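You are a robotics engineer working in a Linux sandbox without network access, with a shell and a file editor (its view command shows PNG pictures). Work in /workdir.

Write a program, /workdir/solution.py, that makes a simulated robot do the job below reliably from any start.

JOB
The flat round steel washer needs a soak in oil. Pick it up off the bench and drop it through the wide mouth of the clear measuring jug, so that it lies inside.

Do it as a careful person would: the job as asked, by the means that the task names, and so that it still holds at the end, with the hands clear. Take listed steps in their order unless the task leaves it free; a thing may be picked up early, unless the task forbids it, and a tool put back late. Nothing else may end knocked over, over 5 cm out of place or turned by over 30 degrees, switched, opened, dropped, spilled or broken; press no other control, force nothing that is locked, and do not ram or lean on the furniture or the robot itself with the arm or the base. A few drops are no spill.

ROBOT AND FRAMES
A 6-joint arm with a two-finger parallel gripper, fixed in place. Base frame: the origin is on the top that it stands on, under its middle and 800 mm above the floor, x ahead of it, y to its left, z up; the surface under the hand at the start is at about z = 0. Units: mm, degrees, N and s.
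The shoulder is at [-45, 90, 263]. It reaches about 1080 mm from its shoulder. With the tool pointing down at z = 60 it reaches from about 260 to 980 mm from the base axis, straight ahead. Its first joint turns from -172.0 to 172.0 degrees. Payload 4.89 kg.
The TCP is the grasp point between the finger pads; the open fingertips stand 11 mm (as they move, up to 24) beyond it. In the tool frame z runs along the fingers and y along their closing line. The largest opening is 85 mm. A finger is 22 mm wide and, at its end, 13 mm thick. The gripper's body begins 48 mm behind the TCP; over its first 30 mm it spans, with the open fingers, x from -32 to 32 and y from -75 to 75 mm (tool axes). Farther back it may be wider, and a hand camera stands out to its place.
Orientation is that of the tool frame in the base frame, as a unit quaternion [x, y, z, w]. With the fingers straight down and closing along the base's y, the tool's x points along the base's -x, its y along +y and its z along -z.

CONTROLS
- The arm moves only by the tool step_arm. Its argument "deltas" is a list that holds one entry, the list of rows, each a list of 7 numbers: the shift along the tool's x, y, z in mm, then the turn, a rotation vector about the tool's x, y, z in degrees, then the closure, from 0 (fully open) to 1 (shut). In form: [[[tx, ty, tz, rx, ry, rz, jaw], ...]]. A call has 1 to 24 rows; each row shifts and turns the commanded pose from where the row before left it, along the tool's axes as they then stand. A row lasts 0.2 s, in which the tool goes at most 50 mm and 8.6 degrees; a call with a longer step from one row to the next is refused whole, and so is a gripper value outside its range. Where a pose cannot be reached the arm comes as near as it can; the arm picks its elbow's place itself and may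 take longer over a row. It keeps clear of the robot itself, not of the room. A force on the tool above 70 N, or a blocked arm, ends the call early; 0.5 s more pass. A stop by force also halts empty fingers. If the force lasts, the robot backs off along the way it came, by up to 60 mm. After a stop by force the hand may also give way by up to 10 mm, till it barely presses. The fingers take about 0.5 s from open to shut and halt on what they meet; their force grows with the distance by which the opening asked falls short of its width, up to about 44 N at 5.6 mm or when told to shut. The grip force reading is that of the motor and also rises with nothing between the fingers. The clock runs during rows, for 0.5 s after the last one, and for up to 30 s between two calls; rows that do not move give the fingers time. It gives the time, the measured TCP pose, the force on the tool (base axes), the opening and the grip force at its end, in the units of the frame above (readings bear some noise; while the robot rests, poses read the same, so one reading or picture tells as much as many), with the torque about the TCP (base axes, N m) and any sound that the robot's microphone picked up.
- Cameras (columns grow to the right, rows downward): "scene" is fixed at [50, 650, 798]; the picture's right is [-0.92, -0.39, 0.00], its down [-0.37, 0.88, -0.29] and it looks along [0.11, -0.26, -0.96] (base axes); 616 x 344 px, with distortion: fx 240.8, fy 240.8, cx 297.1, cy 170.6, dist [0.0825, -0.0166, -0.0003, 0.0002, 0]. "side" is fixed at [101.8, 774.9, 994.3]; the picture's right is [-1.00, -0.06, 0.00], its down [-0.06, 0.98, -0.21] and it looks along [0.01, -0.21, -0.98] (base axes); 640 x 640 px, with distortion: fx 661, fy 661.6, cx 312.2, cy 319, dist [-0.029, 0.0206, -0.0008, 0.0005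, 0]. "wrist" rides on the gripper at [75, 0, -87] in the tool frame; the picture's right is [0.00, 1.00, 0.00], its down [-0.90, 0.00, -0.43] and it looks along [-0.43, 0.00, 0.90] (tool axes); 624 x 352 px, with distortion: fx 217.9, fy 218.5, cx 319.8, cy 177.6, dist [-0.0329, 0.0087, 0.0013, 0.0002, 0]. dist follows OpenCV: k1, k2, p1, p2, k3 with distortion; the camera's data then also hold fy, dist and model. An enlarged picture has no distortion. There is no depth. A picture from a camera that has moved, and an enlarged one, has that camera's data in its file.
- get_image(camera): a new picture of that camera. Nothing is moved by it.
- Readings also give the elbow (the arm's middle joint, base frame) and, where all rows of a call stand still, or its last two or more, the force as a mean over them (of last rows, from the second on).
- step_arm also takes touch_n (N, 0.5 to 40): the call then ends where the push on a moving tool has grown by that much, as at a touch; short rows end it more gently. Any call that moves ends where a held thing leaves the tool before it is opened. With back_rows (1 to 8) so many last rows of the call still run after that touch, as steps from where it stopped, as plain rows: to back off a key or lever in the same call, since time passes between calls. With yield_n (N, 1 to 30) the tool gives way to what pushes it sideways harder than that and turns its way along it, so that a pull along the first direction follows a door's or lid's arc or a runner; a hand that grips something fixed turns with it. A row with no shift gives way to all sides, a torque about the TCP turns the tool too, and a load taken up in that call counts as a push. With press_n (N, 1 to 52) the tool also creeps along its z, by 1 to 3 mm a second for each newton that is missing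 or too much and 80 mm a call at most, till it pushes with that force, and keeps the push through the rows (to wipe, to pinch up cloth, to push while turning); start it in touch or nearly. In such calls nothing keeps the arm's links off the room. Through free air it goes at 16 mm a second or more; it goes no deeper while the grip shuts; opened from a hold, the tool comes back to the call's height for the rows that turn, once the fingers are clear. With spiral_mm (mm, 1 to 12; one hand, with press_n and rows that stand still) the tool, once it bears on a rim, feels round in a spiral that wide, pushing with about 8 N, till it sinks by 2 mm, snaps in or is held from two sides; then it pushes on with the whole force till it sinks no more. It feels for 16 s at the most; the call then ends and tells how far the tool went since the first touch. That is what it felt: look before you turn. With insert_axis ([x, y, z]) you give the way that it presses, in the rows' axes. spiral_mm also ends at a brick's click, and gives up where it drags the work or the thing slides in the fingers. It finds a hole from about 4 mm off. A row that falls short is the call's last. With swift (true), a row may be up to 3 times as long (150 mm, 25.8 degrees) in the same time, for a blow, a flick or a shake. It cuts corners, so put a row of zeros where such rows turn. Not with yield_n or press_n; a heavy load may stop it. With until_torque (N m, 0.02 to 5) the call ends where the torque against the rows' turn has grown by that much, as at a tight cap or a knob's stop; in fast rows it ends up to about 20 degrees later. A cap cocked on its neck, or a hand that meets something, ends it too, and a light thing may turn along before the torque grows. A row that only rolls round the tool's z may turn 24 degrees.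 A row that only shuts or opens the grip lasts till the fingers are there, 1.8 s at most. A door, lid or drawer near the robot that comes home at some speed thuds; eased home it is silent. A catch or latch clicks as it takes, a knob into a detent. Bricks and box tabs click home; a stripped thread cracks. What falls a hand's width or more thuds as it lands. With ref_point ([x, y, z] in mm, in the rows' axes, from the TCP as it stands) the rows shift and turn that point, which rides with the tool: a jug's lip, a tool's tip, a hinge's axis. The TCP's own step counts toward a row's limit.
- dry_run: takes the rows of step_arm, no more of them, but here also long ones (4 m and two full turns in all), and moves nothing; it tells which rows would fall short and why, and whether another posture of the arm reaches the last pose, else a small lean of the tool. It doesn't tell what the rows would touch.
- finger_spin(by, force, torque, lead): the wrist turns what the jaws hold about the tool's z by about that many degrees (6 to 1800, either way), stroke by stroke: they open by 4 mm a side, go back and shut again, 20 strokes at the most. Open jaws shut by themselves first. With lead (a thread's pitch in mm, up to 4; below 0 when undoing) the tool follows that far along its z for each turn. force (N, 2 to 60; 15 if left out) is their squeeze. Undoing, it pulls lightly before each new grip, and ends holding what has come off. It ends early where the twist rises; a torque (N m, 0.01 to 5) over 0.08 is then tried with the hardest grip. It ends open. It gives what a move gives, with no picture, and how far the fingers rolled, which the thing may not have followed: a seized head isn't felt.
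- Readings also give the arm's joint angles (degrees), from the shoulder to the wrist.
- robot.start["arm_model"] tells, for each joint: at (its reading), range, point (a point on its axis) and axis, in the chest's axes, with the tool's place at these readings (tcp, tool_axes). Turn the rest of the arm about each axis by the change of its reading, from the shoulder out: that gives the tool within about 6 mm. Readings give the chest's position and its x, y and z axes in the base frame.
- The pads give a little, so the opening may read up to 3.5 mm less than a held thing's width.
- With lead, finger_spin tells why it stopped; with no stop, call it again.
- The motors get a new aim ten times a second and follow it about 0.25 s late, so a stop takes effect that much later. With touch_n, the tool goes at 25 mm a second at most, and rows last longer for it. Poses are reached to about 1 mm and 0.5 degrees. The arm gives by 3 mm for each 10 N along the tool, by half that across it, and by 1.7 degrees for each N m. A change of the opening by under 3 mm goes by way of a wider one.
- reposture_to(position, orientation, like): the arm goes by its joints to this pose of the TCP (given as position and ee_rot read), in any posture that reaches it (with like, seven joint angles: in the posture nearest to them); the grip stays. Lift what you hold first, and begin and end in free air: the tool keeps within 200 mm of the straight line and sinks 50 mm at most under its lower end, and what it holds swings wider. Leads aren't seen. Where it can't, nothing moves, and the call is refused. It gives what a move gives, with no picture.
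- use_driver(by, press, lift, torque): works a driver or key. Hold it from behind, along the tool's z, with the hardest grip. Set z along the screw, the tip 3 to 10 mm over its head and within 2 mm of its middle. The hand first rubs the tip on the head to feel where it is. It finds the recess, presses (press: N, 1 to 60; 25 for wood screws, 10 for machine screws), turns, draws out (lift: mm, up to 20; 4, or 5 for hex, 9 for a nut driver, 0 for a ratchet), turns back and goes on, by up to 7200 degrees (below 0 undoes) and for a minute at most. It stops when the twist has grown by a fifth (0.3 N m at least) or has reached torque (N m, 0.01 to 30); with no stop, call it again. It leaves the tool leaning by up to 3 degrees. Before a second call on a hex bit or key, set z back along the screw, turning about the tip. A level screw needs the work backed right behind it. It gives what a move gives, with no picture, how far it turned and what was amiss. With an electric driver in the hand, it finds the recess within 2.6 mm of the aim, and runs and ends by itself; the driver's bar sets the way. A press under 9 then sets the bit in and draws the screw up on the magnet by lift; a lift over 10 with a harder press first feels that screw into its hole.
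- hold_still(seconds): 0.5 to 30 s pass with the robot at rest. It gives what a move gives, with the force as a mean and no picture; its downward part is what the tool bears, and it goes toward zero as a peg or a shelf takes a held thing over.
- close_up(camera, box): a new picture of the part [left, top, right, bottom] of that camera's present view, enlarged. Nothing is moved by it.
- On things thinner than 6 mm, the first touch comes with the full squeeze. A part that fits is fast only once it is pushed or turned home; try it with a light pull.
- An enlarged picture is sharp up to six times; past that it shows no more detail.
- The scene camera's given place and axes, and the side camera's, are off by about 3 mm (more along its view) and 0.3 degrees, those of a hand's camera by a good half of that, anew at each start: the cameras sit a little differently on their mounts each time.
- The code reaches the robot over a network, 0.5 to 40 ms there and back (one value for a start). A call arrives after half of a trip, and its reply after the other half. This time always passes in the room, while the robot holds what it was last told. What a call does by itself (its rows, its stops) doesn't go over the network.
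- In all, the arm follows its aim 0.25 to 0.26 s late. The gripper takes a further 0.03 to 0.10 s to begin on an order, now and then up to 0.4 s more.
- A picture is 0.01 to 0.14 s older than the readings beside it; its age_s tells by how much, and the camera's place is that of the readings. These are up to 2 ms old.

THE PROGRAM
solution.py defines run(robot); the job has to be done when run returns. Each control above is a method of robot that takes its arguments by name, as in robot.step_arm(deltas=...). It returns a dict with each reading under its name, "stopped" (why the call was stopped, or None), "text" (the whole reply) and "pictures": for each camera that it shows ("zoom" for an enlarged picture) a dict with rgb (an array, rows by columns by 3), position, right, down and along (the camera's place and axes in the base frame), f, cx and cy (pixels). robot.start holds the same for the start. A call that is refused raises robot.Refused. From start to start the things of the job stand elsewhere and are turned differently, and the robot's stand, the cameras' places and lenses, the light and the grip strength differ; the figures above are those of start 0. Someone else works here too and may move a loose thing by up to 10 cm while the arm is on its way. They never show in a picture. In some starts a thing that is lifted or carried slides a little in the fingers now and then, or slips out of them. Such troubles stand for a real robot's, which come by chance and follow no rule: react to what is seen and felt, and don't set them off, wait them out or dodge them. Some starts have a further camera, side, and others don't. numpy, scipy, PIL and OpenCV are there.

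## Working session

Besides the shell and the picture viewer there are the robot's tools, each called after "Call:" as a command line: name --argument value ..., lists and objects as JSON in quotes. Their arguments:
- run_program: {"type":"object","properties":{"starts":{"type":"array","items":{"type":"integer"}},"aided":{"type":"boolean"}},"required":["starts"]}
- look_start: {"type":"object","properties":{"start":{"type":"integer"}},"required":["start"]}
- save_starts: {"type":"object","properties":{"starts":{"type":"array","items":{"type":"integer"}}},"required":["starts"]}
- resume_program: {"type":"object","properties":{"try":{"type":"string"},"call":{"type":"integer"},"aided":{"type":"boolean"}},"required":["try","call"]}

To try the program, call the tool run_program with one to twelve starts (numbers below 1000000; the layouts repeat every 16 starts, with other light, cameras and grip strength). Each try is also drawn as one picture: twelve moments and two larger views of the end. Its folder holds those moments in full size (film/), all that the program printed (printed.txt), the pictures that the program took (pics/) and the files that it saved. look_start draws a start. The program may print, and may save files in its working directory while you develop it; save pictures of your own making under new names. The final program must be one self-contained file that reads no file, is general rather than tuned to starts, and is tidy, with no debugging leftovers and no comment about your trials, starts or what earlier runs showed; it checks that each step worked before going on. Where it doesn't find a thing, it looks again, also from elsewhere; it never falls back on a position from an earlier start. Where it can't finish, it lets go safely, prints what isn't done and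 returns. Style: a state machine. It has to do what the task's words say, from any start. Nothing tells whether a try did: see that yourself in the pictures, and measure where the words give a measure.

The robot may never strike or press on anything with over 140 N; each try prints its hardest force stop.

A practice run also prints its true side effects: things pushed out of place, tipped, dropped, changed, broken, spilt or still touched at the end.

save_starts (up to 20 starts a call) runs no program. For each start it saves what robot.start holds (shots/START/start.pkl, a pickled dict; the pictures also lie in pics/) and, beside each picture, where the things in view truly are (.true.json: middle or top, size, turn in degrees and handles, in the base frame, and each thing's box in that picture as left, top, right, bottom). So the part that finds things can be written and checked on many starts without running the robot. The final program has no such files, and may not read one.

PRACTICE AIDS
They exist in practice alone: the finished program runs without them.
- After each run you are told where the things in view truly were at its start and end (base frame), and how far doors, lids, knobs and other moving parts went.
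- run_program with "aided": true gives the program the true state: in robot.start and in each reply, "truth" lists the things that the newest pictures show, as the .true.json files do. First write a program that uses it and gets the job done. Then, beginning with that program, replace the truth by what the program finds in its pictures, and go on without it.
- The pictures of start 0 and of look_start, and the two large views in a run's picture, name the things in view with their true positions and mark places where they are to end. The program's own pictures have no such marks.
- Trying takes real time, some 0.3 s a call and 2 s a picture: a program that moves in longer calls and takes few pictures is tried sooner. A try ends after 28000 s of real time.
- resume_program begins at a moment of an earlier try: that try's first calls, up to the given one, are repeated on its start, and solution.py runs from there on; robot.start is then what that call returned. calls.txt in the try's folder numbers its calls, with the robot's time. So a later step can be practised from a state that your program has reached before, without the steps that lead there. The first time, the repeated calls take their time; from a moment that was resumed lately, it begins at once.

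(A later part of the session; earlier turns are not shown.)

Call:
run_program --starts '[20,23,26,27]' --aided true

```text
start 20: the program ran to its end; ended at 768 s after 393 calls; force stops 0; side effects: none; picture: runs/019_start20/film.png
truly, at the start (base frame, mm): washer middle [358.0, 488.0, 1.0], turned -147.0 degrees; measuring jug middle [712.0, 503.0, 73.0], turned 114.0 degrees
truly, at the end (base frame, mm): washer middle [720.0, 492.0, 5.0], turned 130.0 degrees; measuring jug middle [712.0, 508.0, 73.0], turned 116.0 degrees; lid thumb screw middle [544.0, 311.0, 69.0], turned -139.0 degrees; lid thumb screw middle [892.0, 304.0, 69.0], turned -111.0 degrees; lid thumb screw middle [618.0, 227.0, 69.0], turned -139.0 degrees; module lid middle [520.0, 216.0, 70.0], turned -139.0 degrees; module lid middle [916.0, 209.0, 70.0], turned -111.0 degrees; lid thumb screw middle [834.0, 153.0, 69.0], turned -111.0 degrees; lid thumb screw middle [997.0, 264.0, 69.0], turned -111.0 degrees; bolt middle [414.0, 428.0, 9.0], turned -135.0 degrees; electronic module middle [905.0, 213.0, 30.0], turned -111.0 degrees; electronic module middle [512.0, 225.0, 30.0], turned -139.0 degrees
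truly, parts that move: left bench drawer slides from 0 (shut) to 360 (open) mm: 0 at the start, 0 to 0 on the way, 0 at the end
Done: the washer lies in the jug.

start 23: the program ran to its end; ended at 130 s after 71 calls; force stops 0; side effects: none; picture: runs/019_start23/film.png
truly, at the start (base frame, mm): washer middle [-15.0, 719.0, 1.0], turned 38.0 degrees; measuring jug middle [167.0, 782.0, 73.0], turned -66.0 degrees
truly, at the end (base frame, mm): washer middle [164.0, 796.0, 5.0], turned 43.0 degrees; measuring jug middle [167.0, 782.0, 73.0], turned -66.0 degrees; lid thumb screw middle [215.0, 605.0, 69.0], turned -94.0 degrees; lid thumb screw middle [327.0, 597.0, 69.0], turned -94.0 degrees; module lid middle [265.0, 520.0, 70.0], turned -94.0 degrees; lid thumb screw middle [466.0, 846.0, 69.0], turned -66.0 degrees; electronic module middle [253.0, 521.0, 30.0], turned -94.0 degrees; lid thumb screw middle [204.0, 443.0, 69.0], turned -94.0 degrees; lid thumb screw middle [532.0, 698.0, 69.0], turned -66.0 degrees; lid thumb screw middle [315.0, 435.0, 69.0], turned -94.0 degrees; module lid middle [550.0, 795.0, 70.0], turned -66.0 degrees
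truly, parts that move: left bench drawer slides from 0 (shut) to 360 (open) mm: 0 at the start, 0 to 0 on the way, 0 at the end
Done: the washer lies in the jug.

start 26: the program ran to its end; ended at 623 s after 317 calls; force stops 0; side effects: none; picture: runs/019_start26/film.png
truly, at the start (base frame, mm): washer middle [-1.0, 431.0, 1.0], turned -114.0 degrees; measuring jug middle [143.0, 914.0, 73.0], turned 135.0 degrees; lid thumb screw middle [265.0, 435.0, 69.0], turned -94.0 degrees; red nest clamp middle [260.0, 71.0, 222.0], turned to 95.0 degrees (shut -2.0, open 95.0); ink pad middle [460.0, 435.0, 8.0], turned -90.0 degrees; bench scale middle [510.0, 250.0, 9.0], turned -90.0 degrees; bench scale tare button middle [422.0, 188.0, 19.0], slid to -0.0 (shut 0.0, open 2.0); module lid middle [215.0, 520.0, 70.0], turned -94.0 degrees; lid thumb screw middle [277.0, 597.0, 69.0], turned -94.0 degrees; contact pins middle [260.0, 230.0, 16.0], slid to -0.0 (shut 0.0, open 2.0); lid thumb screw middle [154.0, 443.0, 69.0], turned -94.0 degrees
truly, at the end (base frame, mm): washer middle [157.0, 908.0, 5.0], turned -41.0 degrees; measuring jug middle [143.0, 914.0, 73.0], turned 135.0 degrees; lid thumb screw middle [416.0, 846.0, 69.0], turned -66.0 degrees; lid thumb screw middle [165.0, 605.0, 69.0], turned -94.0 degrees; lid thumb screw middle [277.0, 597.0, 69.0], turned -94.0 degrees; lid thumb screw middle [518.0, 892.0, 69.0], turned -66.0 degrees; module lid middle [500.0, 795.0, 70.0], turned -66.0 degrees; lid thumb screw middle [482.0, 698.0, 69.0], turned -66.0 degrees
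truly, parts that move: red nest clamp turns from -2 (shut) to 95 (open) degrees: 95 at the start, 95 to 95 on the way, 95 at the end; bench scale tare button slides from 0 (shut) to 2 (open) mm: -0 at the start, -0 to -0 on the way, -0 at the end; contact pins slides from 0 (shut) to 2 (open) mm: -0 at the start, -0 to -0 on the way, -0 at the end; left bench drawer slides from 0 (shut) to 360 (open) mm: 0 at the start, 0 to 0 on the way, 0 at the end
Done: the washer lies in the jug.

start 27: the program ran to its end; ended at 237 s after 245 calls; force stops 0; side effects: none; picture: runs/019_start27/film.png
truly, at the start (base frame, mm): washer middle [104.0, 520.0, 1.0], turned 120.0 degrees; measuring jug middle [213.0, 784.0, 73.0], turned -57.0 degrees; lid thumb screw middle [315.0, 485.0, 69.0], turned -94.0 degrees; lid thumb screw middle [204.0, 493.0, 69.0], turned -94.0 degrees; module lid middle [265.0, 570.0, 70.0], turned -94.0 degrees; lid thumb screw middle [327.0, 647.0, 69.0], turned -94.0 degrees; lid thumb screw middle [215.0, 655.0, 69.0], turned -94.0 degrees; electronic module middle [253.0, 571.0, 30.0], turned -94.0 degrees; red nest clamp middle [310.0, 121.0, 222.0], turned to 95.0 degrees (shut -2.0, open 95.0); bolt middle [40.0, 490.0, 9.0], turned -90.0 degrees; ink pad middle [510.0, 485.0, 8.0], turned -90.0 degrees
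truly, at the end (base frame, mm): washer middle [192.0, 636.0, 1.0], turned -58.0 degrees; measuring jug middle [213.0, 784.0, 73.0], turned -57.0 degrees; lid thumb screw middle [204.0, 493.0, 69.0], turned -94.0 degrees; module lid middle [265.0, 570.0, 70.0], turned -94.0 degrees; lid thumb screw middle [315.0, 485.0, 69.0], turned -94.0 degrees; bolt middle [40.0, 490.0, 9.0], turned -90.0 degrees; lid thumb screw middle [215.0, 655.0, 69.0], turned -94.0 degrees; red nest clamp middle [310.0, 121.0, 222.0], turned to 95.0 degrees (shut -2.0, open 95.0); electronic module middle [253.0, 571.0, 30.0], turned -94.0 degrees
truly, parts that move: red nest clamp turns from -2 (shut) to 95 (open) degrees: 95 at the start, 95 to 95 on the way, 95 at the end; left bench drawer slides from 0 (shut) to 360 (open) mm: 0 at the start, 0 to 0 on the way, 0 at the end
Not done: the washer is not known to be in the jug (washer not found).
```

```bash
cd /workdir && cp main.py main_v2.py; cat runs/019_*/events.txt; python3 brief.py runs/019_start2[07] | cut -c1-200; python3 - <<'E'
import glob
fs=sorted(glob.glob('runs/019_start27/pics/*wrist.png')); print(len(fs),[f[-13:-10] for f in fs])
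E
```

```text
z185 d72 ->d102 off35 z1 tilt0
z187 d113 ->d114 off2 z1 tilt0
z114 d141 ->d143 off4 z1 tilt0
z185 d90 ->d104 off15 z1 tilt0
z186 d112 ->d61 off107 z1 tilt180
z186 d142 ->d120 off49 z1 tilt0
z186 d150 ->d194 off47 z1 tilt180
z186 d96 ->d222 off132 z1 tilt0
z186 d105 ->d124 off26 z1 tilt0
z187 d144 ->d218 off113 z1 tilt180
z186 d112 ->d103 off11 z1 tilt0
z185 d71 ->d146 off75 z1 tilt180
z187 d148 ->d110 off39 z1 tilt180
z186 d119 ->d160 off90 z1 tilt0
== runs/019_start20
searcht0 J[719,487] W[359,485] 
 G [359,485,24,113,0,-0] end [569,495] grasp w23.5 f7.1 STOP[386,501,58][0,-0,-0] the held t [] carry>rec W[373,489] 
 G [373,489,24,112,0,-0] end [573,497] grasp w22.9 f6.9 carry>rec W[377,491] 
 G [377,491,24,112,0,-0] end [577,497] grasp w23.3 f6.8 carry>dro drop>vie W[580,495] 
 G [580,495,24,40,-0,-0] end [570,497] grasp w23.9 f9.7 carry>dro drop>vie W[573,493] 
 G [573,493,24,40,-0,-0] end [573,493] grasp w23.4 f9.9 carry>dro STOP[626,491,185][0,0,0] the held t []thud drop>rec W[618,468] 
 G [624,468,26,7,-15,-2] end [578,468] grasp w23.8 f9.3 pull>vie W[580,465] 
 G [580,465,24,58,-0,-0] end [580,465] grasp w23.3 f6.7 carry>dro STOP[607,469,186][-0,0,-0] the held t []thud drop>rec(thud) W[607,464] 
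 G [613,465,26,7,-15,-2] end [577,464] grasp w23.5 f7.0 pull>vie W[579,463] 
 G [579,463,24,58,-0,-0] end [579,463] grasp w23.7 f7.4 carry>dro drop>vie W[581,461] 
 G [581,461,24,58,-0,-0] end [581,461] grasp w23.1 f7.3 STOP[580,460,113][0,-0,1] the held t [] carry>rec W[578,461] 
 G [578,461,24,58,-0,-0] end [578,461] grasp w23.0 f7.3 carry>dro STOP[630,472,185][-0,-0,-0] the held  [] thud drop>rec(thud) W[616,467] 
 G [622,467,26,7,-15,-2] end [576,467] grasp w23.4 f7.3 pull>vie W[578,463] 
 G [578,463,24,58,-0,-0] end [578,463] grasp w24.2 f9.0 carry>dro STOP[608,469,186][-0,0,0] the held  [] thud drop>rec(thud) W[707,424] 
 G [707,423,26,80,-4,-29] end [707,344] grasp w23.8 f6.5 pull>vie W[709,344] 
 G [709,344,24,25,-0,-0] end [709,344] grasp w23.8 f9.3 carry>dro drop>vie W[712,342] 
 G [712,342,24,25,-0,-0] end [712,342] grasp w23.5 f6.5 carry>dro drop>vie(thud) W[721,490]>finish
== runs/019_start27
searcht0 J[204,795] W[102,519] 
 G [102,519,24,-1,-0,0] end [102,689] grasp w24.0 f13.6 STOP[102,689,146][-0,-0,0] the held  [] thud carry>dro(thud) drop>rec W[105,685] 
 G [105,685,24,91,0,-0] end [105,685] grasp w23.2 f14.1 carry>dro STOP[132,714,187][-0,0,-0] the held  [] thud drop>rec W[129,714] 
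 G [132,718,26,49,-10,-12] end [119,684] grasp w23.7 f11.1 pull>vie W[117,685] 
 G [117,685,24,50,-0,-0] end [117,685] grasp w23.5 f14.1 carry>dro STOP[131,702,185][0,-0,0] the held t []thud drop>rec(thud) WNone>search STOP[96,436,419][0,-0,-0]   stop [96,43 STOP[96,436,419][-0,-
27 ['000', '001', '007', '010', '012', '021', '040', '045', '051', '075', '083', '095', '103', '118', '121', '126', '128', '141', '154', '167', '180', '193', '206', '217', '230', '243', '256']
```

```bash
cd /workdir && wc main.py && cat main.py
```

```text
  627  3201 26802 main.py
"""Pick the steel washer off the bench and drop it into the jug of oil.

Lengths are in mm and angles in degrees, in the robot's base frame. A pose is
[x, y, z, yaw, lean x, lean y]: the TCP, the hand's turn about its own axis,
and the way and the angle by which the hand leans from upright.
"""
from collections import namedtuple

import cv2
import numpy as np
from scipy import ndimage, sparse, spatial
from scipy.spatial.transform import Rotation

# A thing is known by a round mark: the washer by its bright face, the clear
# jug by the yellow disc of its oil.
Mark = namedtuple("Mark", "radius hole margin z shade grain sure")
WASHER = Mark(12.0, 6.3, 5.0, 2.5, "bright", 1.5, 0.72)
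OIL = Mark(47.0, 0.0, 16.0, 9.0, "yellow", 4.0, 0.70)
FOOT_R, RIM_R, RIM_Z = 48.0, 60.0, 145.0
HANDLE_R, HANDLE_Z = 92.0, 135.0
# Balls that cover the jug's spout and handle: distance from its axis towards
# the handle, height, and radius.
JUG_PARTS = np.array([[-60, 135, 13], [75, HANDLE_Z, 12]]
                     + [[HANDLE_R, z, 12] for z in range(40, 140, 15)], float)

# The hand: its openings, and its sizes from the TCP.
WIDE, READY, NEAR, SQUEEZE = 85.0, 36.0, 32.0, 20.5
TIP, FINGER_HALF, WRIST = 24.0, 11.0, 250.0
# Balls that cover it: x, y, z in the tool frame, and radius.
HAND = np.array(
    [[x, side * y, z, r] for side in (-1, 1) for x, y, z, r in (
        (0, 22, 13, 11), (0, 28, -8, 14), (-8, 36, -32, 13), (8, 36, -32, 13),
        (-19, 0, -60, 14), (19, 0, -60, 14), (-16, 36, -60, 16),
        (16, 36, -60, 16), (0, 16, -105, 38), (0, 0, -150, 45),
        (-36, 14, -88, 17), (-36, 14, -116, 17), (55, 12, -95, 22),
        (82, 12, -90, 22))], float)

# Heights of the TCP.
SWEEP_Z, LOOK_Z, OVER_RIM_Z, RELEASE_Z = 420.0, 260.0, 186.0, 140.0
HIGH_CARRY_Z, LOW_CARRY_Z = 125.0, 59.0

LIFT_DISTANCE = 145.0  # from the jug's axis, where the washer is raised
PULL_LENGTH = 80.0     # how far a hemmed-in washer is slid into the open
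LEANS = (0.0, 16.0, 30.0)
CORNER_AIMS = (1.5, 3.5, -0.5)  # a leaning pinch, past the washer's middle
GUARD_N = 4.0
MAX_TRIES = 25


# ---------------------------------------------------------------- geometry

def length(vectors):
    return np.linalg.norm(vectors, axis=-1)


def bearing(point):
    return np.degrees(np.arctan2(point[1], point[0]))


def heading(angle):
    return np.array([np.cos(np.radians(angle)), np.sin(np.radians(angle))])


def at_height(points, z):
    points = np.asarray(points, float)[..., :2]
    return np.concatenate([points, np.full(points.shape[:-1] + (1,), z)], -1)


def shortfall(value, wanted):
    """By which fraction a value stays under what is wanted."""
    return np.maximum(0.0, 1.0 - value / wanted)


def tilt(lean):
    return Rotation.from_rotvec([-lean[1], lean[0], 0.0], degrees=True)


def turn_of(pose):
    upright = Rotation.from_euler("yz", [180.0, pose[3]], degrees=True)
    return tilt(pose[4:]) * upright


def shifted(pose, shift):
    return np.concatenate([pose[:3] + shift, pose[3:]])


def drawn_back(pose, z):
    """The pose drawn back along the fingers, up to a height."""
    up = turn_of(pose).apply([0, 0, -1])
    return shifted(pose, up * (z - pose[2]) / up[2])


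def overreach(pose):
    """How much too far out the wrist is for the arm; below 0 if in reach."""
    wrist = pose[:3] + turn_of(pose).apply([0, 0, -WRIST])
    reach = np.interp(pose[2], [60, 185, 260, 420], [912, 898, 875, 808])
    return length(wrist[:2]) - reach


def above(point, z, yaw=None):
    """A pose over a point, upright unless the arm needs a lean to get there."""
    out = bearing(point)
    pose = np.array([*point[:2], z, out if yaw is None else yaw, 0.0, 0.0])
    lean = np.clip(np.degrees(overreach(pose) / WRIST), 0.0, LEANS[1])
    pose[4:] = -lean * heading(out)
    pose[:2] -= max(overreach(pose), 0.0) * heading(out)
    return pose


def grip_pose(washer, yaw, lean, aim):
    """Fingertips on the bench beside the washer. The hand leans towards its
    camera, and then pinches with the lower corners of its fingers."""
    pose = np.array([0.0, 0.0, 0.0, yaw, *(-lean * heading(yaw))])
    corner = [FINGER_HALF if lean else 0.0, 0.0, TIP]
    spot = washer + (aim if lean else 0.0) * heading(yaw)
    return shifted(pose, at_height(spot, 0.0) - turn_of(pose).apply(corner))


def hand_balls(pose):
    return pose[:3] + turn_of(pose).apply(HAND[:, :3])


def jug_gap(pose, jug, handle):
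    """The least distance between the hand and the jug."""
    balls = hand_balls(pose)
    wall = np.interp(balls[:, 2], [0.0, RIM_Z], [FOOT_R, RIM_R])
    beside = length(balls[:, :2] - jug) - wall
    over = balls[:, 2] - RIM_Z
    gaps = np.where(over > 0, np.hypot(np.maximum(beside, 0), over), beside)
    parts = np.column_stack([jug + JUG_PARTS[:, :1] * handle, JUG_PARTS[:, 1]])
    to_parts = spatial.distance.cdist(balls, parts) - JUG_PARTS[:, 2]
    return np.min(np.minimum(gaps, to_parts.min(axis=1)) - HAND[:, 3])


# ------------------------------------------------------------------ vision

def project(picture, points):
    """Columns, rows and depths of points; unseen ones land far outside."""
    rays = points - np.asarray(picture["position"])
    depth = np.maximum(rays @ picture["along"], 1.0)
    x, y = rays @ picture["right"] / depth, rays @ picture["down"] / depth
    r2 = x * x + y * y
    dist = picture.get("dist")
    k1, k2, p1, p2, k3 = np.zeros(5) if dist is None else dist
    radial = 1 + r2 * (k1 + r2 * (k2 + r2 * k3))
    u = x * radial + 2 * p1 * x * y + p2 * (r2 + 2 * x * x)
    v = y * radial + 2 * p2 * x * y + p1 * (r2 + 2 * y * y)
    u = picture["cx"] + picture["f"] * u
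    v = picture["cy"] + picture.get("fy", picture["f"]) * v
    return np.where(r2 < 3.6, u, -1e4), np.where(r2 < 3.6, v, -1e4), depth


def top_view(picture, points):
    """The picture's colours at a grid of points, and which points it shows."""
    u, v, depth = project(picture, points)
    rgb = picture["rgb"].astype(np.float32)
    seen = (u >= 0) & (u < rgb.shape[1]) & (v >= 0) & (v < rgb.shape[0])
    pixel = np.median(depth[seen] if seen.any() else depth) / picture["f"]
    cell = length(points[0, 1] - points[0, 0])
    if cell > 1.5 * pixel:
        rgb = cv2.GaussianBlur(rgb, (0, 0), 0.4 * cell / pixel)
    view = cv2.remap(rgb, u.astype(np.float32), v.astype(np.float32),
                     cv2.INTER_LINEAR, borderMode=cv2.BORDER_REPLICATE)
    return view.astype(float), seen


def find_marks(picture, mark, centre, span, cell):
    """Places within a span of the centre that look like the mark, as
    (likeness, place), best first."""
    extent = mark.radius + mark.margin
    steps = np.arange(-span - extent, span + extent + cell / 2, cell)
    places = np.dstack(np.meshgrid(centre[0] + steps, centre[1] + steps))
    view, seen = top_view(picture, at_height(places, mark.z))
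    if not seen.any():
        return []
    if mark.shade == "bright":
        shade = np.log(view.mean(axis=2) + 10)
    else:
        shade = np.log((view[..., :2].mean(axis=2) + 10) / (view[..., 2] + 10))
        shade = np.maximum(shade, np.median(shade[seen]) - 0.05)

    n = int(extent / cell)
    r = cell * np.hypot(*np.mgrid[-n:n + 1, -n:n + 1])
    window = (r <= extent) / np.sum(r <= extent)
    shape = 1 + np.tanh((mark.radius - r) / cell)
    if mark.hole:
        shape *= 1 + np.tanh((r - mark.hole) / cell)
    shape -= np.sum(shape * window)
    shape /= np.sqrt(np.sum(shape * shape * window))

    def mean(values, weights=window):
        return cv2.filter2D(values.astype(float), -1, weights)

    spread = np.maximum(mean(shade * shade) - mean(shade) ** 2, 0)
    likeness = mean(shade, shape * window) / np.sqrt(spread + 0.02 ** 2)
    likeness[(mean(seen) < 0.9) | (length(places - centre) > span)] = 0
    peaks = (likeness == ndimage.maximum_filter(likeness, n)) & (likeness > 0.45)
    found = zip(likeness[peaks], places[peaks])
    return sorted(found, key=lambda hit: -hit[0])


def find_handle(picture, jug):
    """The way in which the jug's handle points: from above it is a bar that
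    stands out from the rim."""
    ways = heading(np.arange(360)).T
    radii = np.arange(RIM_R + 8, HANDLE_R + 1, 1.5)
    view, _ = top_view(picture, at_height(jug + radii[:, None] * ways[:, None], HANDLE_Z))
    shade = view.mean(axis=2)
    bars = (ndimage.white_tophat(shade, (19, 1), mode="wrap")
            + ndimage.black_tophat(shade, (19, 1), mode="wrap") / 2)
    bars = ndimage.uniform_filter1d(bars, 13, axis=0, mode="wrap")
    return ways[np.argmax(np.percentile(bars, 20, axis=1))]


class Bench:
    """What is known to be free: all that lies between a camera and a patch
    of bare bench that it saw."""

    def __init__(self):
        self.views = []

    def add(self, picture, things):
        """Takes in a picture. The bench is the smooth patch that surrounds
        the things, which are given as (mark, place)."""
        blurred = cv2.GaussianBlur(picture["rgb"].astype(np.float32), (0, 0), 1)
        shade = np.log(blurred + 25)
        slope = np.hypot(cv2.Sobel(shade, -1, 1, 0), cv2.Sobel(shade, -1, 0, 1))
        edges = (slope.max(axis=2) > 0.14).astype(np.uint8)
        _, blots, boxes, _ = cv2.connectedComponentsWithStats(edges)
        speck = 8 + 3 * WASHER.radius * picture["f"] / picture["position"][2]
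        smooth = (edges == 0) | (boxes[:, 2:4].max(axis=1) < speck)[blots]
        patches, _ = ndimage.label(ndimage.binary_opening(smooth, iterations=3))

        around = [place + size * mark.radius * heading(angle)
                  for mark, place in things for size in (1.6, 2.0, 2.5)
                  for angle in range(0, 360, 10)]
        u, v, _ = project(picture, at_height(around, 0.0))
        votes = ndimage.map_coordinates(patches, [v, u], order=0)
        if votes.any():
            bench = patches == np.bincount(votes[votes > 0]).argmax()
            inside = ndimage.distance_transform_edt(np.pad(bench, 1))[1:-1, 1:-1]
            outside = ndimage.distance_transform_edt(~bench)
            self.views.append((picture, inside - outside))

    def room(self, points):
        """The free distance round each point; below 0 if it may be taken."""
        best = np.full(len(points), -20.0)
        for picture, pixels in self.views:
            u, v, depth = project(picture, points)
            free = ndimage.map_coordinates(pixels, [v, u], order=1, cval=-1e3)
            best = np.maximum(best, free * depth / picture["f"])
        return best

    def route(self, washer, jug, handle, cell=10.0):
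        """A way to a spot beside the jug, over bench where a washer that
        slips can be picked up again."""
        low, high = np.minimum(washer, jug) - 220, np.maximum(washer, jug) + 220
        axes = np.meshgrid(*(np.arange(a, b, cell) for a, b in zip(low, high)))
        spots = np.vstack([washer, np.dstack(axes).reshape(-1, 2)])
        distance = length(spots - jug)
        risk = (1 + 12 * shortfall(self.room(at_height(spots, 0.0)), 80) ** 2
                + 60 * shortfall(distance, LIFT_DISTANCE - cell)
                + 40 * shortfall(length(spots - jug - HANDLE_R * handle), 85)
                + 0.2 * np.maximum(length(spots) - 860, 0))
        a, b = spatial.cKDTree(spots).query_pairs(2.3 * cell, output_type="ndarray").T
        effort = (length(spots[a] - spots[b]) + 0.1) * (risk[a] + risk[b]) / 2
        graph = sparse.csr_matrix((effort, (a, b)), shape=(len(spots),) * 2)
        cost, previous = sparse.csgraph.dijkstra(
            graph, directed=False, indices=0, return_predecessors=True)

        ends = np.flatnonzero(np.abs(distance - LIFT_DISTANCE) < cell / 2)
        sides = (spots[ends] - jug) / LIFT_DISTANCE
        near_wall = self.room(at_height(jug + (FOOT_R + 50) * sides, 0.0))
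        cost = (cost[ends] + 300 * risk[ends] + 500 * shortfall(near_wall, 40) ** 2
                + 500 * shortfall(length(sides - handle), 1.1))
        way = [ends[np.argmin(cost)]]
        while way[-1] != 0:
            way.append(previous[way[-1]])
        return spots[way[::-1]]


def first_part(route, distance):
    covered = np.cumsum(length(np.diff(route, axis=0, prepend=route[:1])))
    return route[covered <= distance]


# --------------------------------------------------------------------- arm

class Arm:
    def __init__(self, robot):
        self.robot = robot
        self.reading = robot.start
        self.opening = WIDE

    @property
    def pose(self):
        position = self.reading["position"]
        turn = Rotation.from_quat(self.reading["ee_rot"])
        up = turn.apply([0, 0, -1])
        lean = np.degrees(np.arccos(min(up[2], 1.0))) * heading(bearing(up))
        yaw = bearing((tilt(lean).inv() * turn).apply([-1, 0, 0]))
        out = bearing(position)
        return np.array([*position, out + (yaw - out + 180) % 360 - 180, *lean])

    @property
    def holding(self):
        width = self.reading["grip_width"]
        return self.opening == SQUEEZE and SQUEEZE + 0.8 < width < NEAR - 4

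    def send(self, rows, **guard):
        """Runs rows that end in an opening; False if they were cut short."""
        rows = [[*map(float, row[:6]), 1 - float(row[6]) / WIDE] for row in rows]
        for first in range(0, len(rows), 24):
            self.reading = self.robot.step_arm(deltas=[rows[first:first + 24]], **guard)
            if self.reading["stopped"]:
                return False
        return True

    def move(self, *poses, step=35.0, **guard):
        """Goes through the poses; True if it got to the last."""
        poses = np.vstack([self.pose, *poses])
        legs = np.diff(poses, axis=0)
        turning = np.abs(legs[:, 3]) + length(legs[:, 4:])
        times = np.cumsum([0, *np.maximum(length(legs[:, :3]) / step, turning / 8)])
        ticks = np.linspace(0, times[-1], int(times[-1]) + 2)
        way = np.column_stack([np.interp(ticks, times, part) for part in poses.T])
        rows = []
        for here, there in zip(way, way[1:]):
            back = turn_of(here).inv()
            turn = (back * turn_of(there)).as_rotvec(degrees=True)
            rows.append([*back.apply(there[:3] - here[:3]), *turn, self.opening])
        return self.send(rows, **guard) and length(self.pose[:3] - way[-1, :3]) < 10

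    def feel(self, *poses, step=5.0):
        """Moves slowly, and halts at a light touch."""
        return self.move(*poses, step=step, touch_n=GUARD_N)

    def set_opening(self, opening):
        self.opening = opening
        self.send([[0, 0, 0, 0, 0, 0, opening]])

    def pinch(self):
        """Shuts slowly, or the fingers would ride up over a thin thing. The
        tips swing down as they shut, so the hand first gives way a little."""
        rows = [[0, 0, -0.15, 0, 0, 0, gap] for gap in np.linspace(READY - 3, 30, 3)]
        rows += [[0, 0, 0.05, 0, 0, 0, gap] for gap in np.linspace(28, SQUEEZE, 12)]
        self.opening = SQUEEZE
        self.send(rows)

    def rise(self):
        """Draws the hand back until it is clear of all that stands nearby."""
        if self.pose[2] < OVER_RIM_Z - 5:
            self.move(drawn_back(self.pose, OVER_RIM_Z), step=20.0)

    def travel(self, pose, opening=WIDE):
        """Takes the empty hand to a pose: up, across and down."""
        self.rise()
        self.opening = opening
        here = self.pose
        if abs(pose[2] - here[2]) > 10:
            lower = pose if pose[2] < here[2] else here
            self.move(above(lower, max(pose[2], here[2]), lower[3]))
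        return self.move(pose)


# --------------------------------------------------------------------- job

class Job:
    """The state machine: each state is a method that returns the next."""

    def __init__(self, robot):
        self.robot = robot
        self.arm = Arm(robot)
        self.bench = Bench()
        self.home = bearing(robot.start["position"])
        self.jug = self.handle = self.washer = self.route = self.grip = None
        self.blocked = []  # grips that met something at the washer's place
        self.tries = self.pulls = 0
        self.problem = None

    def run(self):
        state = self.search
        while state:
            try:
                state = state()
            except self.robot.Refused as refusal:
                state = None if self.problem else self.fail(f"refused: {refusal}")
        if self.problem:
            print(f"Not done: the washer is not known to be in the jug ({self.problem}).")
        else:
            print("Done: the washer lies in the jug.")

    def fail(self, problem):
        self.problem = problem
        return self.finish

    def picture(self, camera="wrist"):
        return self.robot.get_image(camera=camera)["pictures"][camera]

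    def spot(self, mark, picture, centre, span, camera="wrist"):
        """The place of a mark in a fresh picture, borne out by a close-up."""
        rows, columns = picture["rgb"].shape[:2]
        for _, place in find_marks(picture, mark, centre, span, mark.grain)[:3]:
            u, v, depth = project(picture, at_height(place, mark.z))
            size = (mark.radius + 3 * mark.margin) * picture["f"] / depth
            half = min(max(size / rows, 1 / 10), 1 / 2) * np.array([columns, rows])
            middle = np.clip([u, v], half, [columns, rows] - half)
            box = [int(edge) for edge in (*(middle - half), *(middle + half))]
            zoom = self.robot.close_up(camera=camera, box=box)["pictures"]["zoom"]
            hits = find_marks(zoom, mark, place, mark.radius, mark.grain / 3)
            if hits and hits[0][0] > mark.sure:
                return hits[0][1]
        return None

    def map_bench(self, picture):
        self.bench.add(picture, [(OIL, self.jug), (WASHER, self.washer)])

    def search(self):
        """Looks with every camera, from one outlook after another, for
        whichever of the two things is missing."""
        outlooks = [None]
        for angle in (0, 30, 60, -30, -60):
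            upright = above(600 * heading(self.home + angle), SWEEP_Z)
            leaning = np.array([*upright[:4], *(-20 * heading(upright[3]))])
            outlooks += [upright, leaning]
        for outlook in outlooks:
            if outlook is not None:
                self.arm.travel(outlook)
            for camera in sorted(self.robot.start["pictures"], reverse=True):
                picture = self.picture(camera)
                centre = 300 * heading(self.home)
                if self.jug is None:
                    self.jug = self.spot(OIL, picture, centre, 850, camera)
                if self.washer is None:
                    self.washer = self.spot(WASHER, picture, centre, 850, camera)
                if self.jug is not None and self.washer is not None:
                    return self.view_jug
        return self.fail("jug not found" if self.jug is None else "washer not found")

    def view_jug(self):
        """Measures the jug from above, and sees the bench on the way to it."""
        self.tries += 1
        if self.tries > MAX_TRIES:
            return self.fail("too many tries")
        self.arm.travel(above(self.jug, LOOK_Z))
        picture, expected = self.picture(), self.jug
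        self.jug = self.spot(OIL, picture, expected, 150)
        if self.jug is None:
            return self.search
        if length(self.jug - expected) > 35:
            return self.view_jug
        self.handle = find_handle(picture, self.jug)
        self.map_bench(picture)
        if length(self.washer - self.jug) > 220:
            self.arm.travel(above((self.washer + self.jug) / 2, LOOK_Z))
            self.map_bench(self.picture())
        return self.view_washer

    def view_washer(self):
        """Looks down where the washer should be; from other sides too, as
        something may hide it. The job is done if it lies in the jug."""
        for twist in (0, 120, -120):
            yaw = bearing(self.washer) + twist
            self.arm.travel(above(self.washer, LOOK_Z, yaw))
            picture = self.picture()
            washer = self.spot(WASHER, picture, self.washer, 250)
            if washer is not None:
                break
        else:
            self.washer = None
            return self.search
        moved = length(washer - self.washer)
        self.washer = washer
        jug = self.spot(OIL, picture, self.jug, 130)
        if jug is not None and length(washer - jug) < FOOT_R - WASHER.hole:
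            return self.finish
        if jug is not None and length(jug - self.jug) > 12:
            self.jug = jug
            return self.view_jug
        self.map_bench(picture)
        if moved > 15:
            self.blocked = []
        if moved > 50:
            self.arm.travel(above(washer, LOOK_Z))
            self.map_bench(self.picture())
        return self.plan

    def plan(self):
        """Chooses the route, and the most upright grip that has room."""
        self.tries += 1
        if self.tries > MAX_TRIES:
            return self.fail("too many tries")
        self.route = self.bench.route(self.washer, self.jug, self.handle)
        yaws = bearing(self.washer) + np.arange(-150, 151, 10)
        aim = CORNER_AIMS[self.pulls % len(CORNER_AIMS)]
        for lean in LEANS[min(len(self.blocked), len(LEANS) - 1):]:
            grips = [grip_pose(self.washer, yaw, lean, aim) for yaw in yaws]
            costs = [self.grip_cost(grip, lean) for grip in grips]
            if min(costs) < np.inf:
                self.grip = grips[np.argmin(costs)]
                return self.reach
        return self.fail("no room for the hand at the washer")

    def grip_cost(self, grip, lean):
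        route = first_part(self.route, PULL_LENGTH) if lean else self.route
        way = [drawn_back(grip, z) for z in (60, 120)]
        way += [shifted(grip, at_height(spot - self.washer, 0.0)) for spot in route]
        gap = min(jug_gap(pose, self.jug, self.handle) for pose in way)
        steepest = lean == LEANS[-1]
        if (gap < (-10 if steepest else 6)
                or max(overreach(pose) for pose in way) > 0
                or abs(grip[3] - bearing(self.jug)) > 150
                or steepest and grip[4:] @ (self.washer - self.jug) < 0
                or any(length(grip[3:] - other[3:]) < 12 for other in self.blocked)):
            return np.inf
        balls = hand_balls(grip)
        room = self.bench.room(balls) - HAND[:, 3]
        weight = np.interp(balls[:, 2], [60, 110, RIM_Z + 20], [1.0, 0.15, 0.0])
        twist = abs(grip[3] - bearing(self.washer)) / 180
        return weight @ shortfall(room, 20) ** 2 + 6 * shortfall(gap, 45) ** 2 + twist

    def reach(self):
        """Lowers the open fingers round the washer until they feel the bench."""
        arm = self.arm
        arm.travel(drawn_back(self.grip, OVER_RIM_Z), READY)
        if arm.feel(drawn_back(self.grip, 60)):
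            hits = find_marks(self.picture(), WASHER, self.washer, 120, 0.5)
            if hits and hits[0][0] > 0.65:
                shift = hits[0][1] - self.washer
                self.washer = hits[0][1]
                if length(shift) > 10:
                    self.blocked = []
                    return self.view_washer
                self.grip = shifted(self.grip, at_height(shift, 0.0))
            if arm.feel(shifted(self.grip, [0, 0, 8])):
                arm.move(shifted(self.grip, [0, 0, -10]), step=1.5, touch_n=3.0)
        if arm.pose[2] > self.grip[2] + 5:
            self.blocked.append(self.grip)
            return self.view_washer
        return self.grasp

    def grasp(self):
        leaning = self.grip[4:].any()
        self.pulls = self.pulls + 1 if leaning else 0
        self.arm.pinch()
        if not self.arm.holding:
            return self.recover
        return self.pull if leaning else self.carry

    def pull(self):
        """Slides a hemmed-in washer to where an upright hand can take it."""
        start = self.arm.pose
        route = first_part(self.route, PULL_LENGTH)
        self.arm.move(shifted(start, [0, 0, 4]))
        self.arm.feel(*(shifted(start, at_height(spot - route[0], 4)) for spot in route))
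        if self.arm.holding:
            self.washer = self.washer + self.arm.pose[:2] - start[:2]
            self.blocked = []
        self.arm.set_opening(READY)
        return self.view_washer

    def carry(self):
        """Takes the washer to the jug's side, low if the way is free, so that
        it stays near if it slips, and raises it there."""
        arm, yaw = self.arm, self.grip[3]
        room = self.bench.room(at_height(self.route, LOW_CARRY_Z - TIP))
        free = room.min() > min(room[0], 40) - 8
        route = self.route
        for z in (LOW_CARRY_Z, HIGH_CARRY_Z) if free else (HIGH_CARRY_Z,):
            arm.move(above(arm.pose, z, yaw), step=8.0)
            if not arm.holding:
                return self.recover
            route = route[np.argmin(length(route - arm.pose[:2])):]
            if arm.feel(*(above(spot, z, yaw) for spot in route)):
                break
            if not arm.holding:
                return self.recover
        arm.move(above(arm.pose, OVER_RIM_Z, yaw), step=10.0)
        return self.drop if arm.holding else self.recover

    def drop(self):
        """Crosses to the jug's mouth, checks that it is there, and lets the
        washer go just inside."""
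        arm, yaw = self.arm, self.grip[3]
        beside = arm.pose
        for _ in range(3):
            arm.feel(above(self.jug, OVER_RIM_Z, yaw))
            if not arm.holding:
                return self.recover
            jug = self.spot(OIL, self.picture(), self.jug, 130)
            if jug is None:
                break
            self.jug = jug
            if length(arm.pose[:2] - jug) < 15:
                arm.feel(above(jug, RELEASE_Z, yaw))
                arm.set_opening(NEAR)
                self.washer = jug
                return self.view_washer
        arm.feel(beside)
        self.put_down()
        self.washer, self.jug = arm.pose[:2], None
        return self.search

    def recover(self):
        """The fingers are empty: the washer should be about under them."""
        self.arm.set_opening(READY)
        if length(self.arm.pose[:2] - self.grip[:2]) > 15:
            self.washer, self.blocked = self.arm.pose[:2], []
        return self.view_washer

    def put_down(self):
        if self.arm.holding:
            pose = self.arm.pose
            self.arm.feel(shifted(pose, [0, 0, TIP + 2 - pose[2]]))
        self.arm.set_opening(READY)
        self.arm.rise()

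    def finish(self):
        """Leaves the hand empty and clear of everything."""
        if self.arm.opening == SQUEEZE:
            self.put_down()
        pose = self.arm.pose
        self.arm.travel(above(pose, max(pose[2], LOOK_Z + 40), pose[3]))


def run(robot):
    Job(robot).run()
```

```bash
cd /workdir; cat devlog.py; cat torture.py; cat brief.py; ls runs | tail -30
```

```text
# ---- development log (not part of the final program)
def _instrument():
    import pickle, time
    log = open('log.txt', 'w')
    def say(*a): print(*a, file=log, flush=True)
    r = lambda v: None if v is None else np.round(np.asarray(v, float), 1).tolist()
    def wrap(name):
        f = getattr(Job, name)
        def g(self):
            nxt = f(self); a = self.arm.reading
            say(f"{name}->{getattr(nxt,'__name__',None)} t{a['time_s']:.0f} pose{r(self.arm.pose)} w{a['grip_width']} f{a['grip_force']} washer{r(self.washer)} jug{r(self.jug)}", a.get('heard') or '')
            if name == 'plan':
                say('   grip', r(self.grip), 'end', r(self.route[-1]), 'n', len(self.route))
                pickle.dump((self.bench.views, self.route, self.grip, self.washer, self.jug), open(f'plan{self.tries}.pkl', 'wb'))
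            return nxt
        g.__name__ = name
        setattr(Job, name, g)
    for n in [n for n in 'search view_jug view_washer plan reach grasp pull carry drop recover topple finish'.split() if hasattr(Job, n)]: wrap(n)
    send = Arm.send
    def s2(self, rows, **k):
        ok = send(self, rows, **k); a = self.reading
        if not ok or any('reach' in key for key in a): say('   stop', r(a['position']), r(a['contact_force']), str(a['stopped'])[:28], [key for key in a if 'reach' in key], a.get('heard') or '')
        return ok
    Arm.send = s2
    fm = find_marks
    def f2(picture, mark, centre, span, cell):
        h = fm(picture, mark, centre, span, cell)
        say('   ', mark.shade, span, [(round(float(s), 2), r(p)) for s, p in h[:3]])
        return h
    globals()['find_marks'] = f2
_instrument()


# ---- stress harness (development only): never finish, carry the washer back out and go again
def _torture():
    tl = open('events.txt', 'w'); n = [0]; orig = {k: getattr(Job, k) for k in ('recover', 'finish', 'search', 'run')}
    def truth(self):
        for c in self.robot.start['pictures']:
            T = {t['name']: t for t in self.robot.get_image(camera=c)['truth']}
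            if 'washer' in T: return T['washer']['centre'], T['washer']['tilt']
    def drop(self):
        arm, yaw = self.arm, self.grip[3]; beside = arm.pose; n[0] += 1; self.tries = 0
        near = above(self.jug + (beside[:2] - self.jug) * 72 / length(beside[:2] - self.jug), OVER_RIM_Z, yaw)
        if n[0] > ROUNDS: return real_drop(self)
        for i in range(12):
            arm.feel(near if i % 2 == 0 else beside)
            if not arm.holding: return self.recover
        self.put_down(); self.washer = arm.pose[:2]
        return self.view_washer if n[0] > 1 or LOSSES[0] else real_drop_now(self)
    def real_drop_now(self):
        n[0] = ROUNDS; return self.view_washer
    LOSSES = [0]
    def recover(self):
        p = self.arm.pose; LOSSES[0] += 1
        nxt = orig['recover'](self)
        if p[2] > 70:
            self.robot.hold_still(seconds=1); t = truth(self)
            if t: print('z%.0f d%.0f ->d%.0f off%.0f z%.0f tilt%s' % (p[2], length(p[:2] - self.jug), length(t[0][:2] - self.jug), length(t[0][:2] - p[:2]), t[0][2], t[1]), file=tl, flush=True)
            else: print('z%.0f unseen' % p[2], file=tl, flush=True)
        return nxt
    real_drop = Job.drop; drop.__name__ = 'drop'; recover.__name__ = 'recover'
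    Job.drop, Job.recover = drop, recover
ROUNDS = 8
_torture()
import sys,re,glob
for d in [g for a in sys.argv[1:] for g in sorted(glob.glob(a))]:
    print('==',d); out=[]
    for l in open(d+'/log.txt'):
        l=re.sub(r'(\d)\.\d(?=[,\]])',r'\1',l.rstrip()).replace(', ',',')
        if l.startswith('    '): continue
        if l.startswith('   grip'): out.append('\n G'+l[7:].split(' n ')[0]); continue
        if l.startswith('   stop'):
            p=re.findall(r'\[[^\]]*\]',l)
            if 'force' in l and float(p[0][:-1].split(',')[2])<27: continue
            out.append('STOP'+p[0]+p[1]+l.split(':')[-1][:14]+('thud' if 'thud' in l else '')); continue
        a=l.split()[0].split('->')
        if a[0]=='grasp': out.append('grasp '+' '.join(l.split()[3:5]))
        elif a[0] in('carry','drop','pull'): out.append(a[0]+'>'+a[1][:3]+('(thud)' if 'thud' in l else ''))
        elif a[0]=='view_washer': out.append('W'+l.split()[5][6:]+('' if a[1]=='plan' else '>'+a[1]))
        elif a[0]=='view_jug': out.append('J'+l.split()[6][3:])
        elif a[0]=='search': out.append('search'+l.split()[1])
        elif a[0]=='reach' and a[1]!='grasp': out.append('reach>'+a[1][:6])
        elif a[0] not in('plan','reach','recover','finish'): out.append(a[0])
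    print(' '.join(out))
010_start22
011_start14
012_start7
012_start8
013_start0
013_start1
013_start2
013_start3
014_start20
014_start21
014_start22
014_start23
014_start24
014_start25
014_start26
014_start27
014_start28
014_start29
014_start30
014_start31
015_start20
015_start23
016_start21
016_start23
017_start21
018_start6
019_start20
019_start23
019_start26
019_start27
```

```bash
cd /workdir && tail -70 runs/019_start27/log.txt | cut -c1-220; cat m2.py; ls runs/019_start27/pics | tail -70 | tr '\n' ' '
```

```text
    bright 850 [(0.55, [559.9, 509.4]), (0.5, [250.9, 761.4]), (0.48, [270.4, 209.4])]
    bright 12.0 [(0.53, [560.9, 509.4])]
    bright 12.0 []
    bright 12.0 []
    bright 850 [(0.67, [201.4, 641.4]), (0.51, [297.4, 753.9]), (0.48, [570.4, 512.4])]
    bright 12.0 [(0.63, [201.4, 640.9])]
    bright 12.0 []
    bright 12.0 [(0.52, [570.9, 511.9])]
    bright 850 []
    bright 850 [(0.55, [559.9, 509.4]), (0.5, [250.9, 761.4]), (0.49, [270.4, 209.4])]
    bright 12.0 [(0.53, [560.9, 509.4])]
    bright 12.0 []
    bright 12.0 [(0.45, [270.9, 210.4])]
    bright 850 [(0.67, [201.4, 641.4]), (0.51, [297.4, 753.9]), (0.48, [397.9, 38.4])]
    bright 12.0 [(0.63, [201.4, 640.9])]
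    bright 12.0 []
    bright 12.0 []
    bright 850 [(0.52, [189.4, 633.9]), (0.52, [520.9, 902.4]), (0.51, [-187.1, 1035.9])]
    bright 12.0 [(0.53, [190.4, 635.4])]
    bright 12.0 [(0.47, [519.9, 904.4])]
    bright 12.0 []
    bright 850 [(0.55, [559.9, 509.4]), (0.52, [250.9, 761.4]), (0.47, [268.9, 209.4])]
    bright 12.0 [(0.53, [560.9, 509.4])]
    bright 12.0 []
    bright 12.0 []
    bright 850 [(0.69, [201.4, 641.4]), (0.51, [297.4, 753.9]), (0.47, [397.9, 38.4])]
    bright 12.0 [(0.63, [201.4, 640.9])]
    bright 12.0 []
    bright 12.0 []
   stop [96.2, 436.8, 419.4] [0.4, -0.6, -0.4] None ['out of reach, approached as far as the arm can'] 
    bright 850 [(0.55, [309.4, 858.9]), (0.53, [387.4, 1071.9]), (0.51, [189.4, 633.9])]
    bright 12.0 [(0.51, [308.9, 860.9])]
    bright 12.0 []
    bright 12.0 [(0.54, [189.9, 635.4])]
    bright 850 [(0.54, [559.9, 509.4]), (0.52, [250.9, 761.4]), (0.47, [270.4, 209.4])]
    bright 12.0 [(0.53, [560.9, 509.4])]
    bright 12.0 []
    bright 12.0 []
    bright 850 [(0.66, [201.4, 641.4]), (0.51, [297.4, 753.9]), (0.5, [222.4, 189.9])]
    bright 12.0 [(0.63, [201.4, 640.9])]
    bright 12.0 []
    bright 12.0 [(0.48, [221.4, 189.9])]
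   stop [96.0, 436.9, 419.3] [-0.1, -0.2, 0.1] None ['out of reach, approached as far as the arm can'] 
    bright 850 [(0.55, [309.4, 858.9]), (0.52, [189.4, 633.9]), (0.5, [387.4, 1071.9])]
    bright 12.0 [(0.51, [308.9, 860.9])]
    bright 12.0 [(0.54, [189.9, 635.4])]
    bright 12.0 []
    bright 850 [(0.55, [559.9, 509.4]), (0.52, [250.9, 761.4]), (0.47, [270.4, 209.4])]
    bright 12.0 [(0.53, [560.9, 509.4])]
    bright 12.0 []
    bright 12.0 []
    bright 850 [(0.66, [201.4, 641.4]), (0.51, [297.4, 753.9]), (0.5, [222.4, 189.9])]
    bright 12.0 [(0.63, [201.4, 640.9])]
    bright 12.0 []
    bright 12.0 [(0.48, [221.4, 189.4])]
   stop [96.0, 436.9, 419.3] [0.7, -0.1, 0.6] None ['out of reach, approached as far as the arm can'] 
    bright 850 [(0.54, [309.4, 858.9]), (0.52, [189.4, 633.9]), (0.48, [162.4, 765.9])]
    bright 12.0 [(0.5, [308.9, 860.4])]
    bright 12.0 [(0.54, [189.9, 635.4])]
    bright 12.0 []
    bright 850 [(0.55, [559.9, 509.4]), (0.52, [250.9, 761.4]), (0.47, [276.4, 258.9])]
    bright 12.0 [(0.53, [560.9, 509.4])]
    bright 12.0 []
    bright 12.0 []
    bright 850 [(0.66, [201.4, 641.4]), (0.5, [297.4, 753.9]), (0.5, [222.4, 189.9])]
    bright 12.0 [(0.63, [201.4, 640.9])]
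    bright 12.0 []
    bright 12.0 [(0.48, [221.4, 189.4])]
search->finish t232 pose[96.0, 436.9, 419.3, 75.9, 3.5, -10.3] w85.3 f0.0 washerNone jug[204.2, 795.8] 
finish->None t237 pose[95.9, 436.6, 419.7, 75.9, -0.3, -0.1] w85.3 f0.2 washerNone jug[204.2, 795.8] 
import sys,cv2,numpy as np
out=sys.argv[1]; cols=int(sys.argv[2]); fs=sys.argv[3:]
ims=[]
for f in fs:
    im=cv2.imread(f); c=np.zeros((352,624,3),np.uint8); k=min(624/im.shape[1],352/im.shape[0])
    if k<1: im=cv2.resize(im,None,fx=k,fy=k,interpolation=cv2.INTER_AREA)
    h,w=min(352,im.shape[0]),min(624,im.shape[1]); c[:h,:w]=im[:h,:w]
    cv2.putText(c,f.split('/')[1][:14]+' '+f.split('/')[-1],(5,15),0,.45,(0,255,255),1); ims.append(c)
while len(ims)%cols: ims.append(np.zeros_like(ims[0]))
cv2.imwrite(out,np.vstack([np.hstack(ims[i:i+cols]) for i in range(0,len(ims),cols)]))
231_zoom.json 231_zoom.png 232_zoom.json 232_zoom.png 233_zoom.json 233_zoom.png 234_side.json 234_side.png 235_zoom.json 235_zoom.png 236_zoom.json 236_zoom.png 237_zoom.json 237_zoom.png 238_scene.json 238_scene.png 239_zoom.json 239_zoom.png 240_zoom.json 240_zoom.png 241_zoom.json 241_zoom.png 243_wrist.json 243_wrist.png 244_zoom.json 244_zoom.png 245_zoom.json 245_zoom.png 246_zoom.json 246_zoom.png 247_side.json 247_side.png 248_zoom.json 248_zoom.png 249_zoom.json 249_zoom.png 250_zoom.json 250_zoom.png 251_scene.json 251_scene.png 252_zoom.json 252_zoom.png 253_zoom.json 253_zoom.png 254_zoom.json 254_zoom.png 256_wrist.json 256_wrist.png 257_zoom.json 257_zoom.png 258_zoom.json 258_zoom.png 259_zoom.json 259_zoom.png 260_side.json 260_side.png 261_zoom.json 261_zoom.png 262_zoom.json 262_zoom.png 263_zoom.json 263_zoom.png 264_scene.json 264_scene.png 265_zoom.json 265_zoom.png 266_zoom.json 266_zoom.png 267_zoom.json 267_zoom.png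 
```

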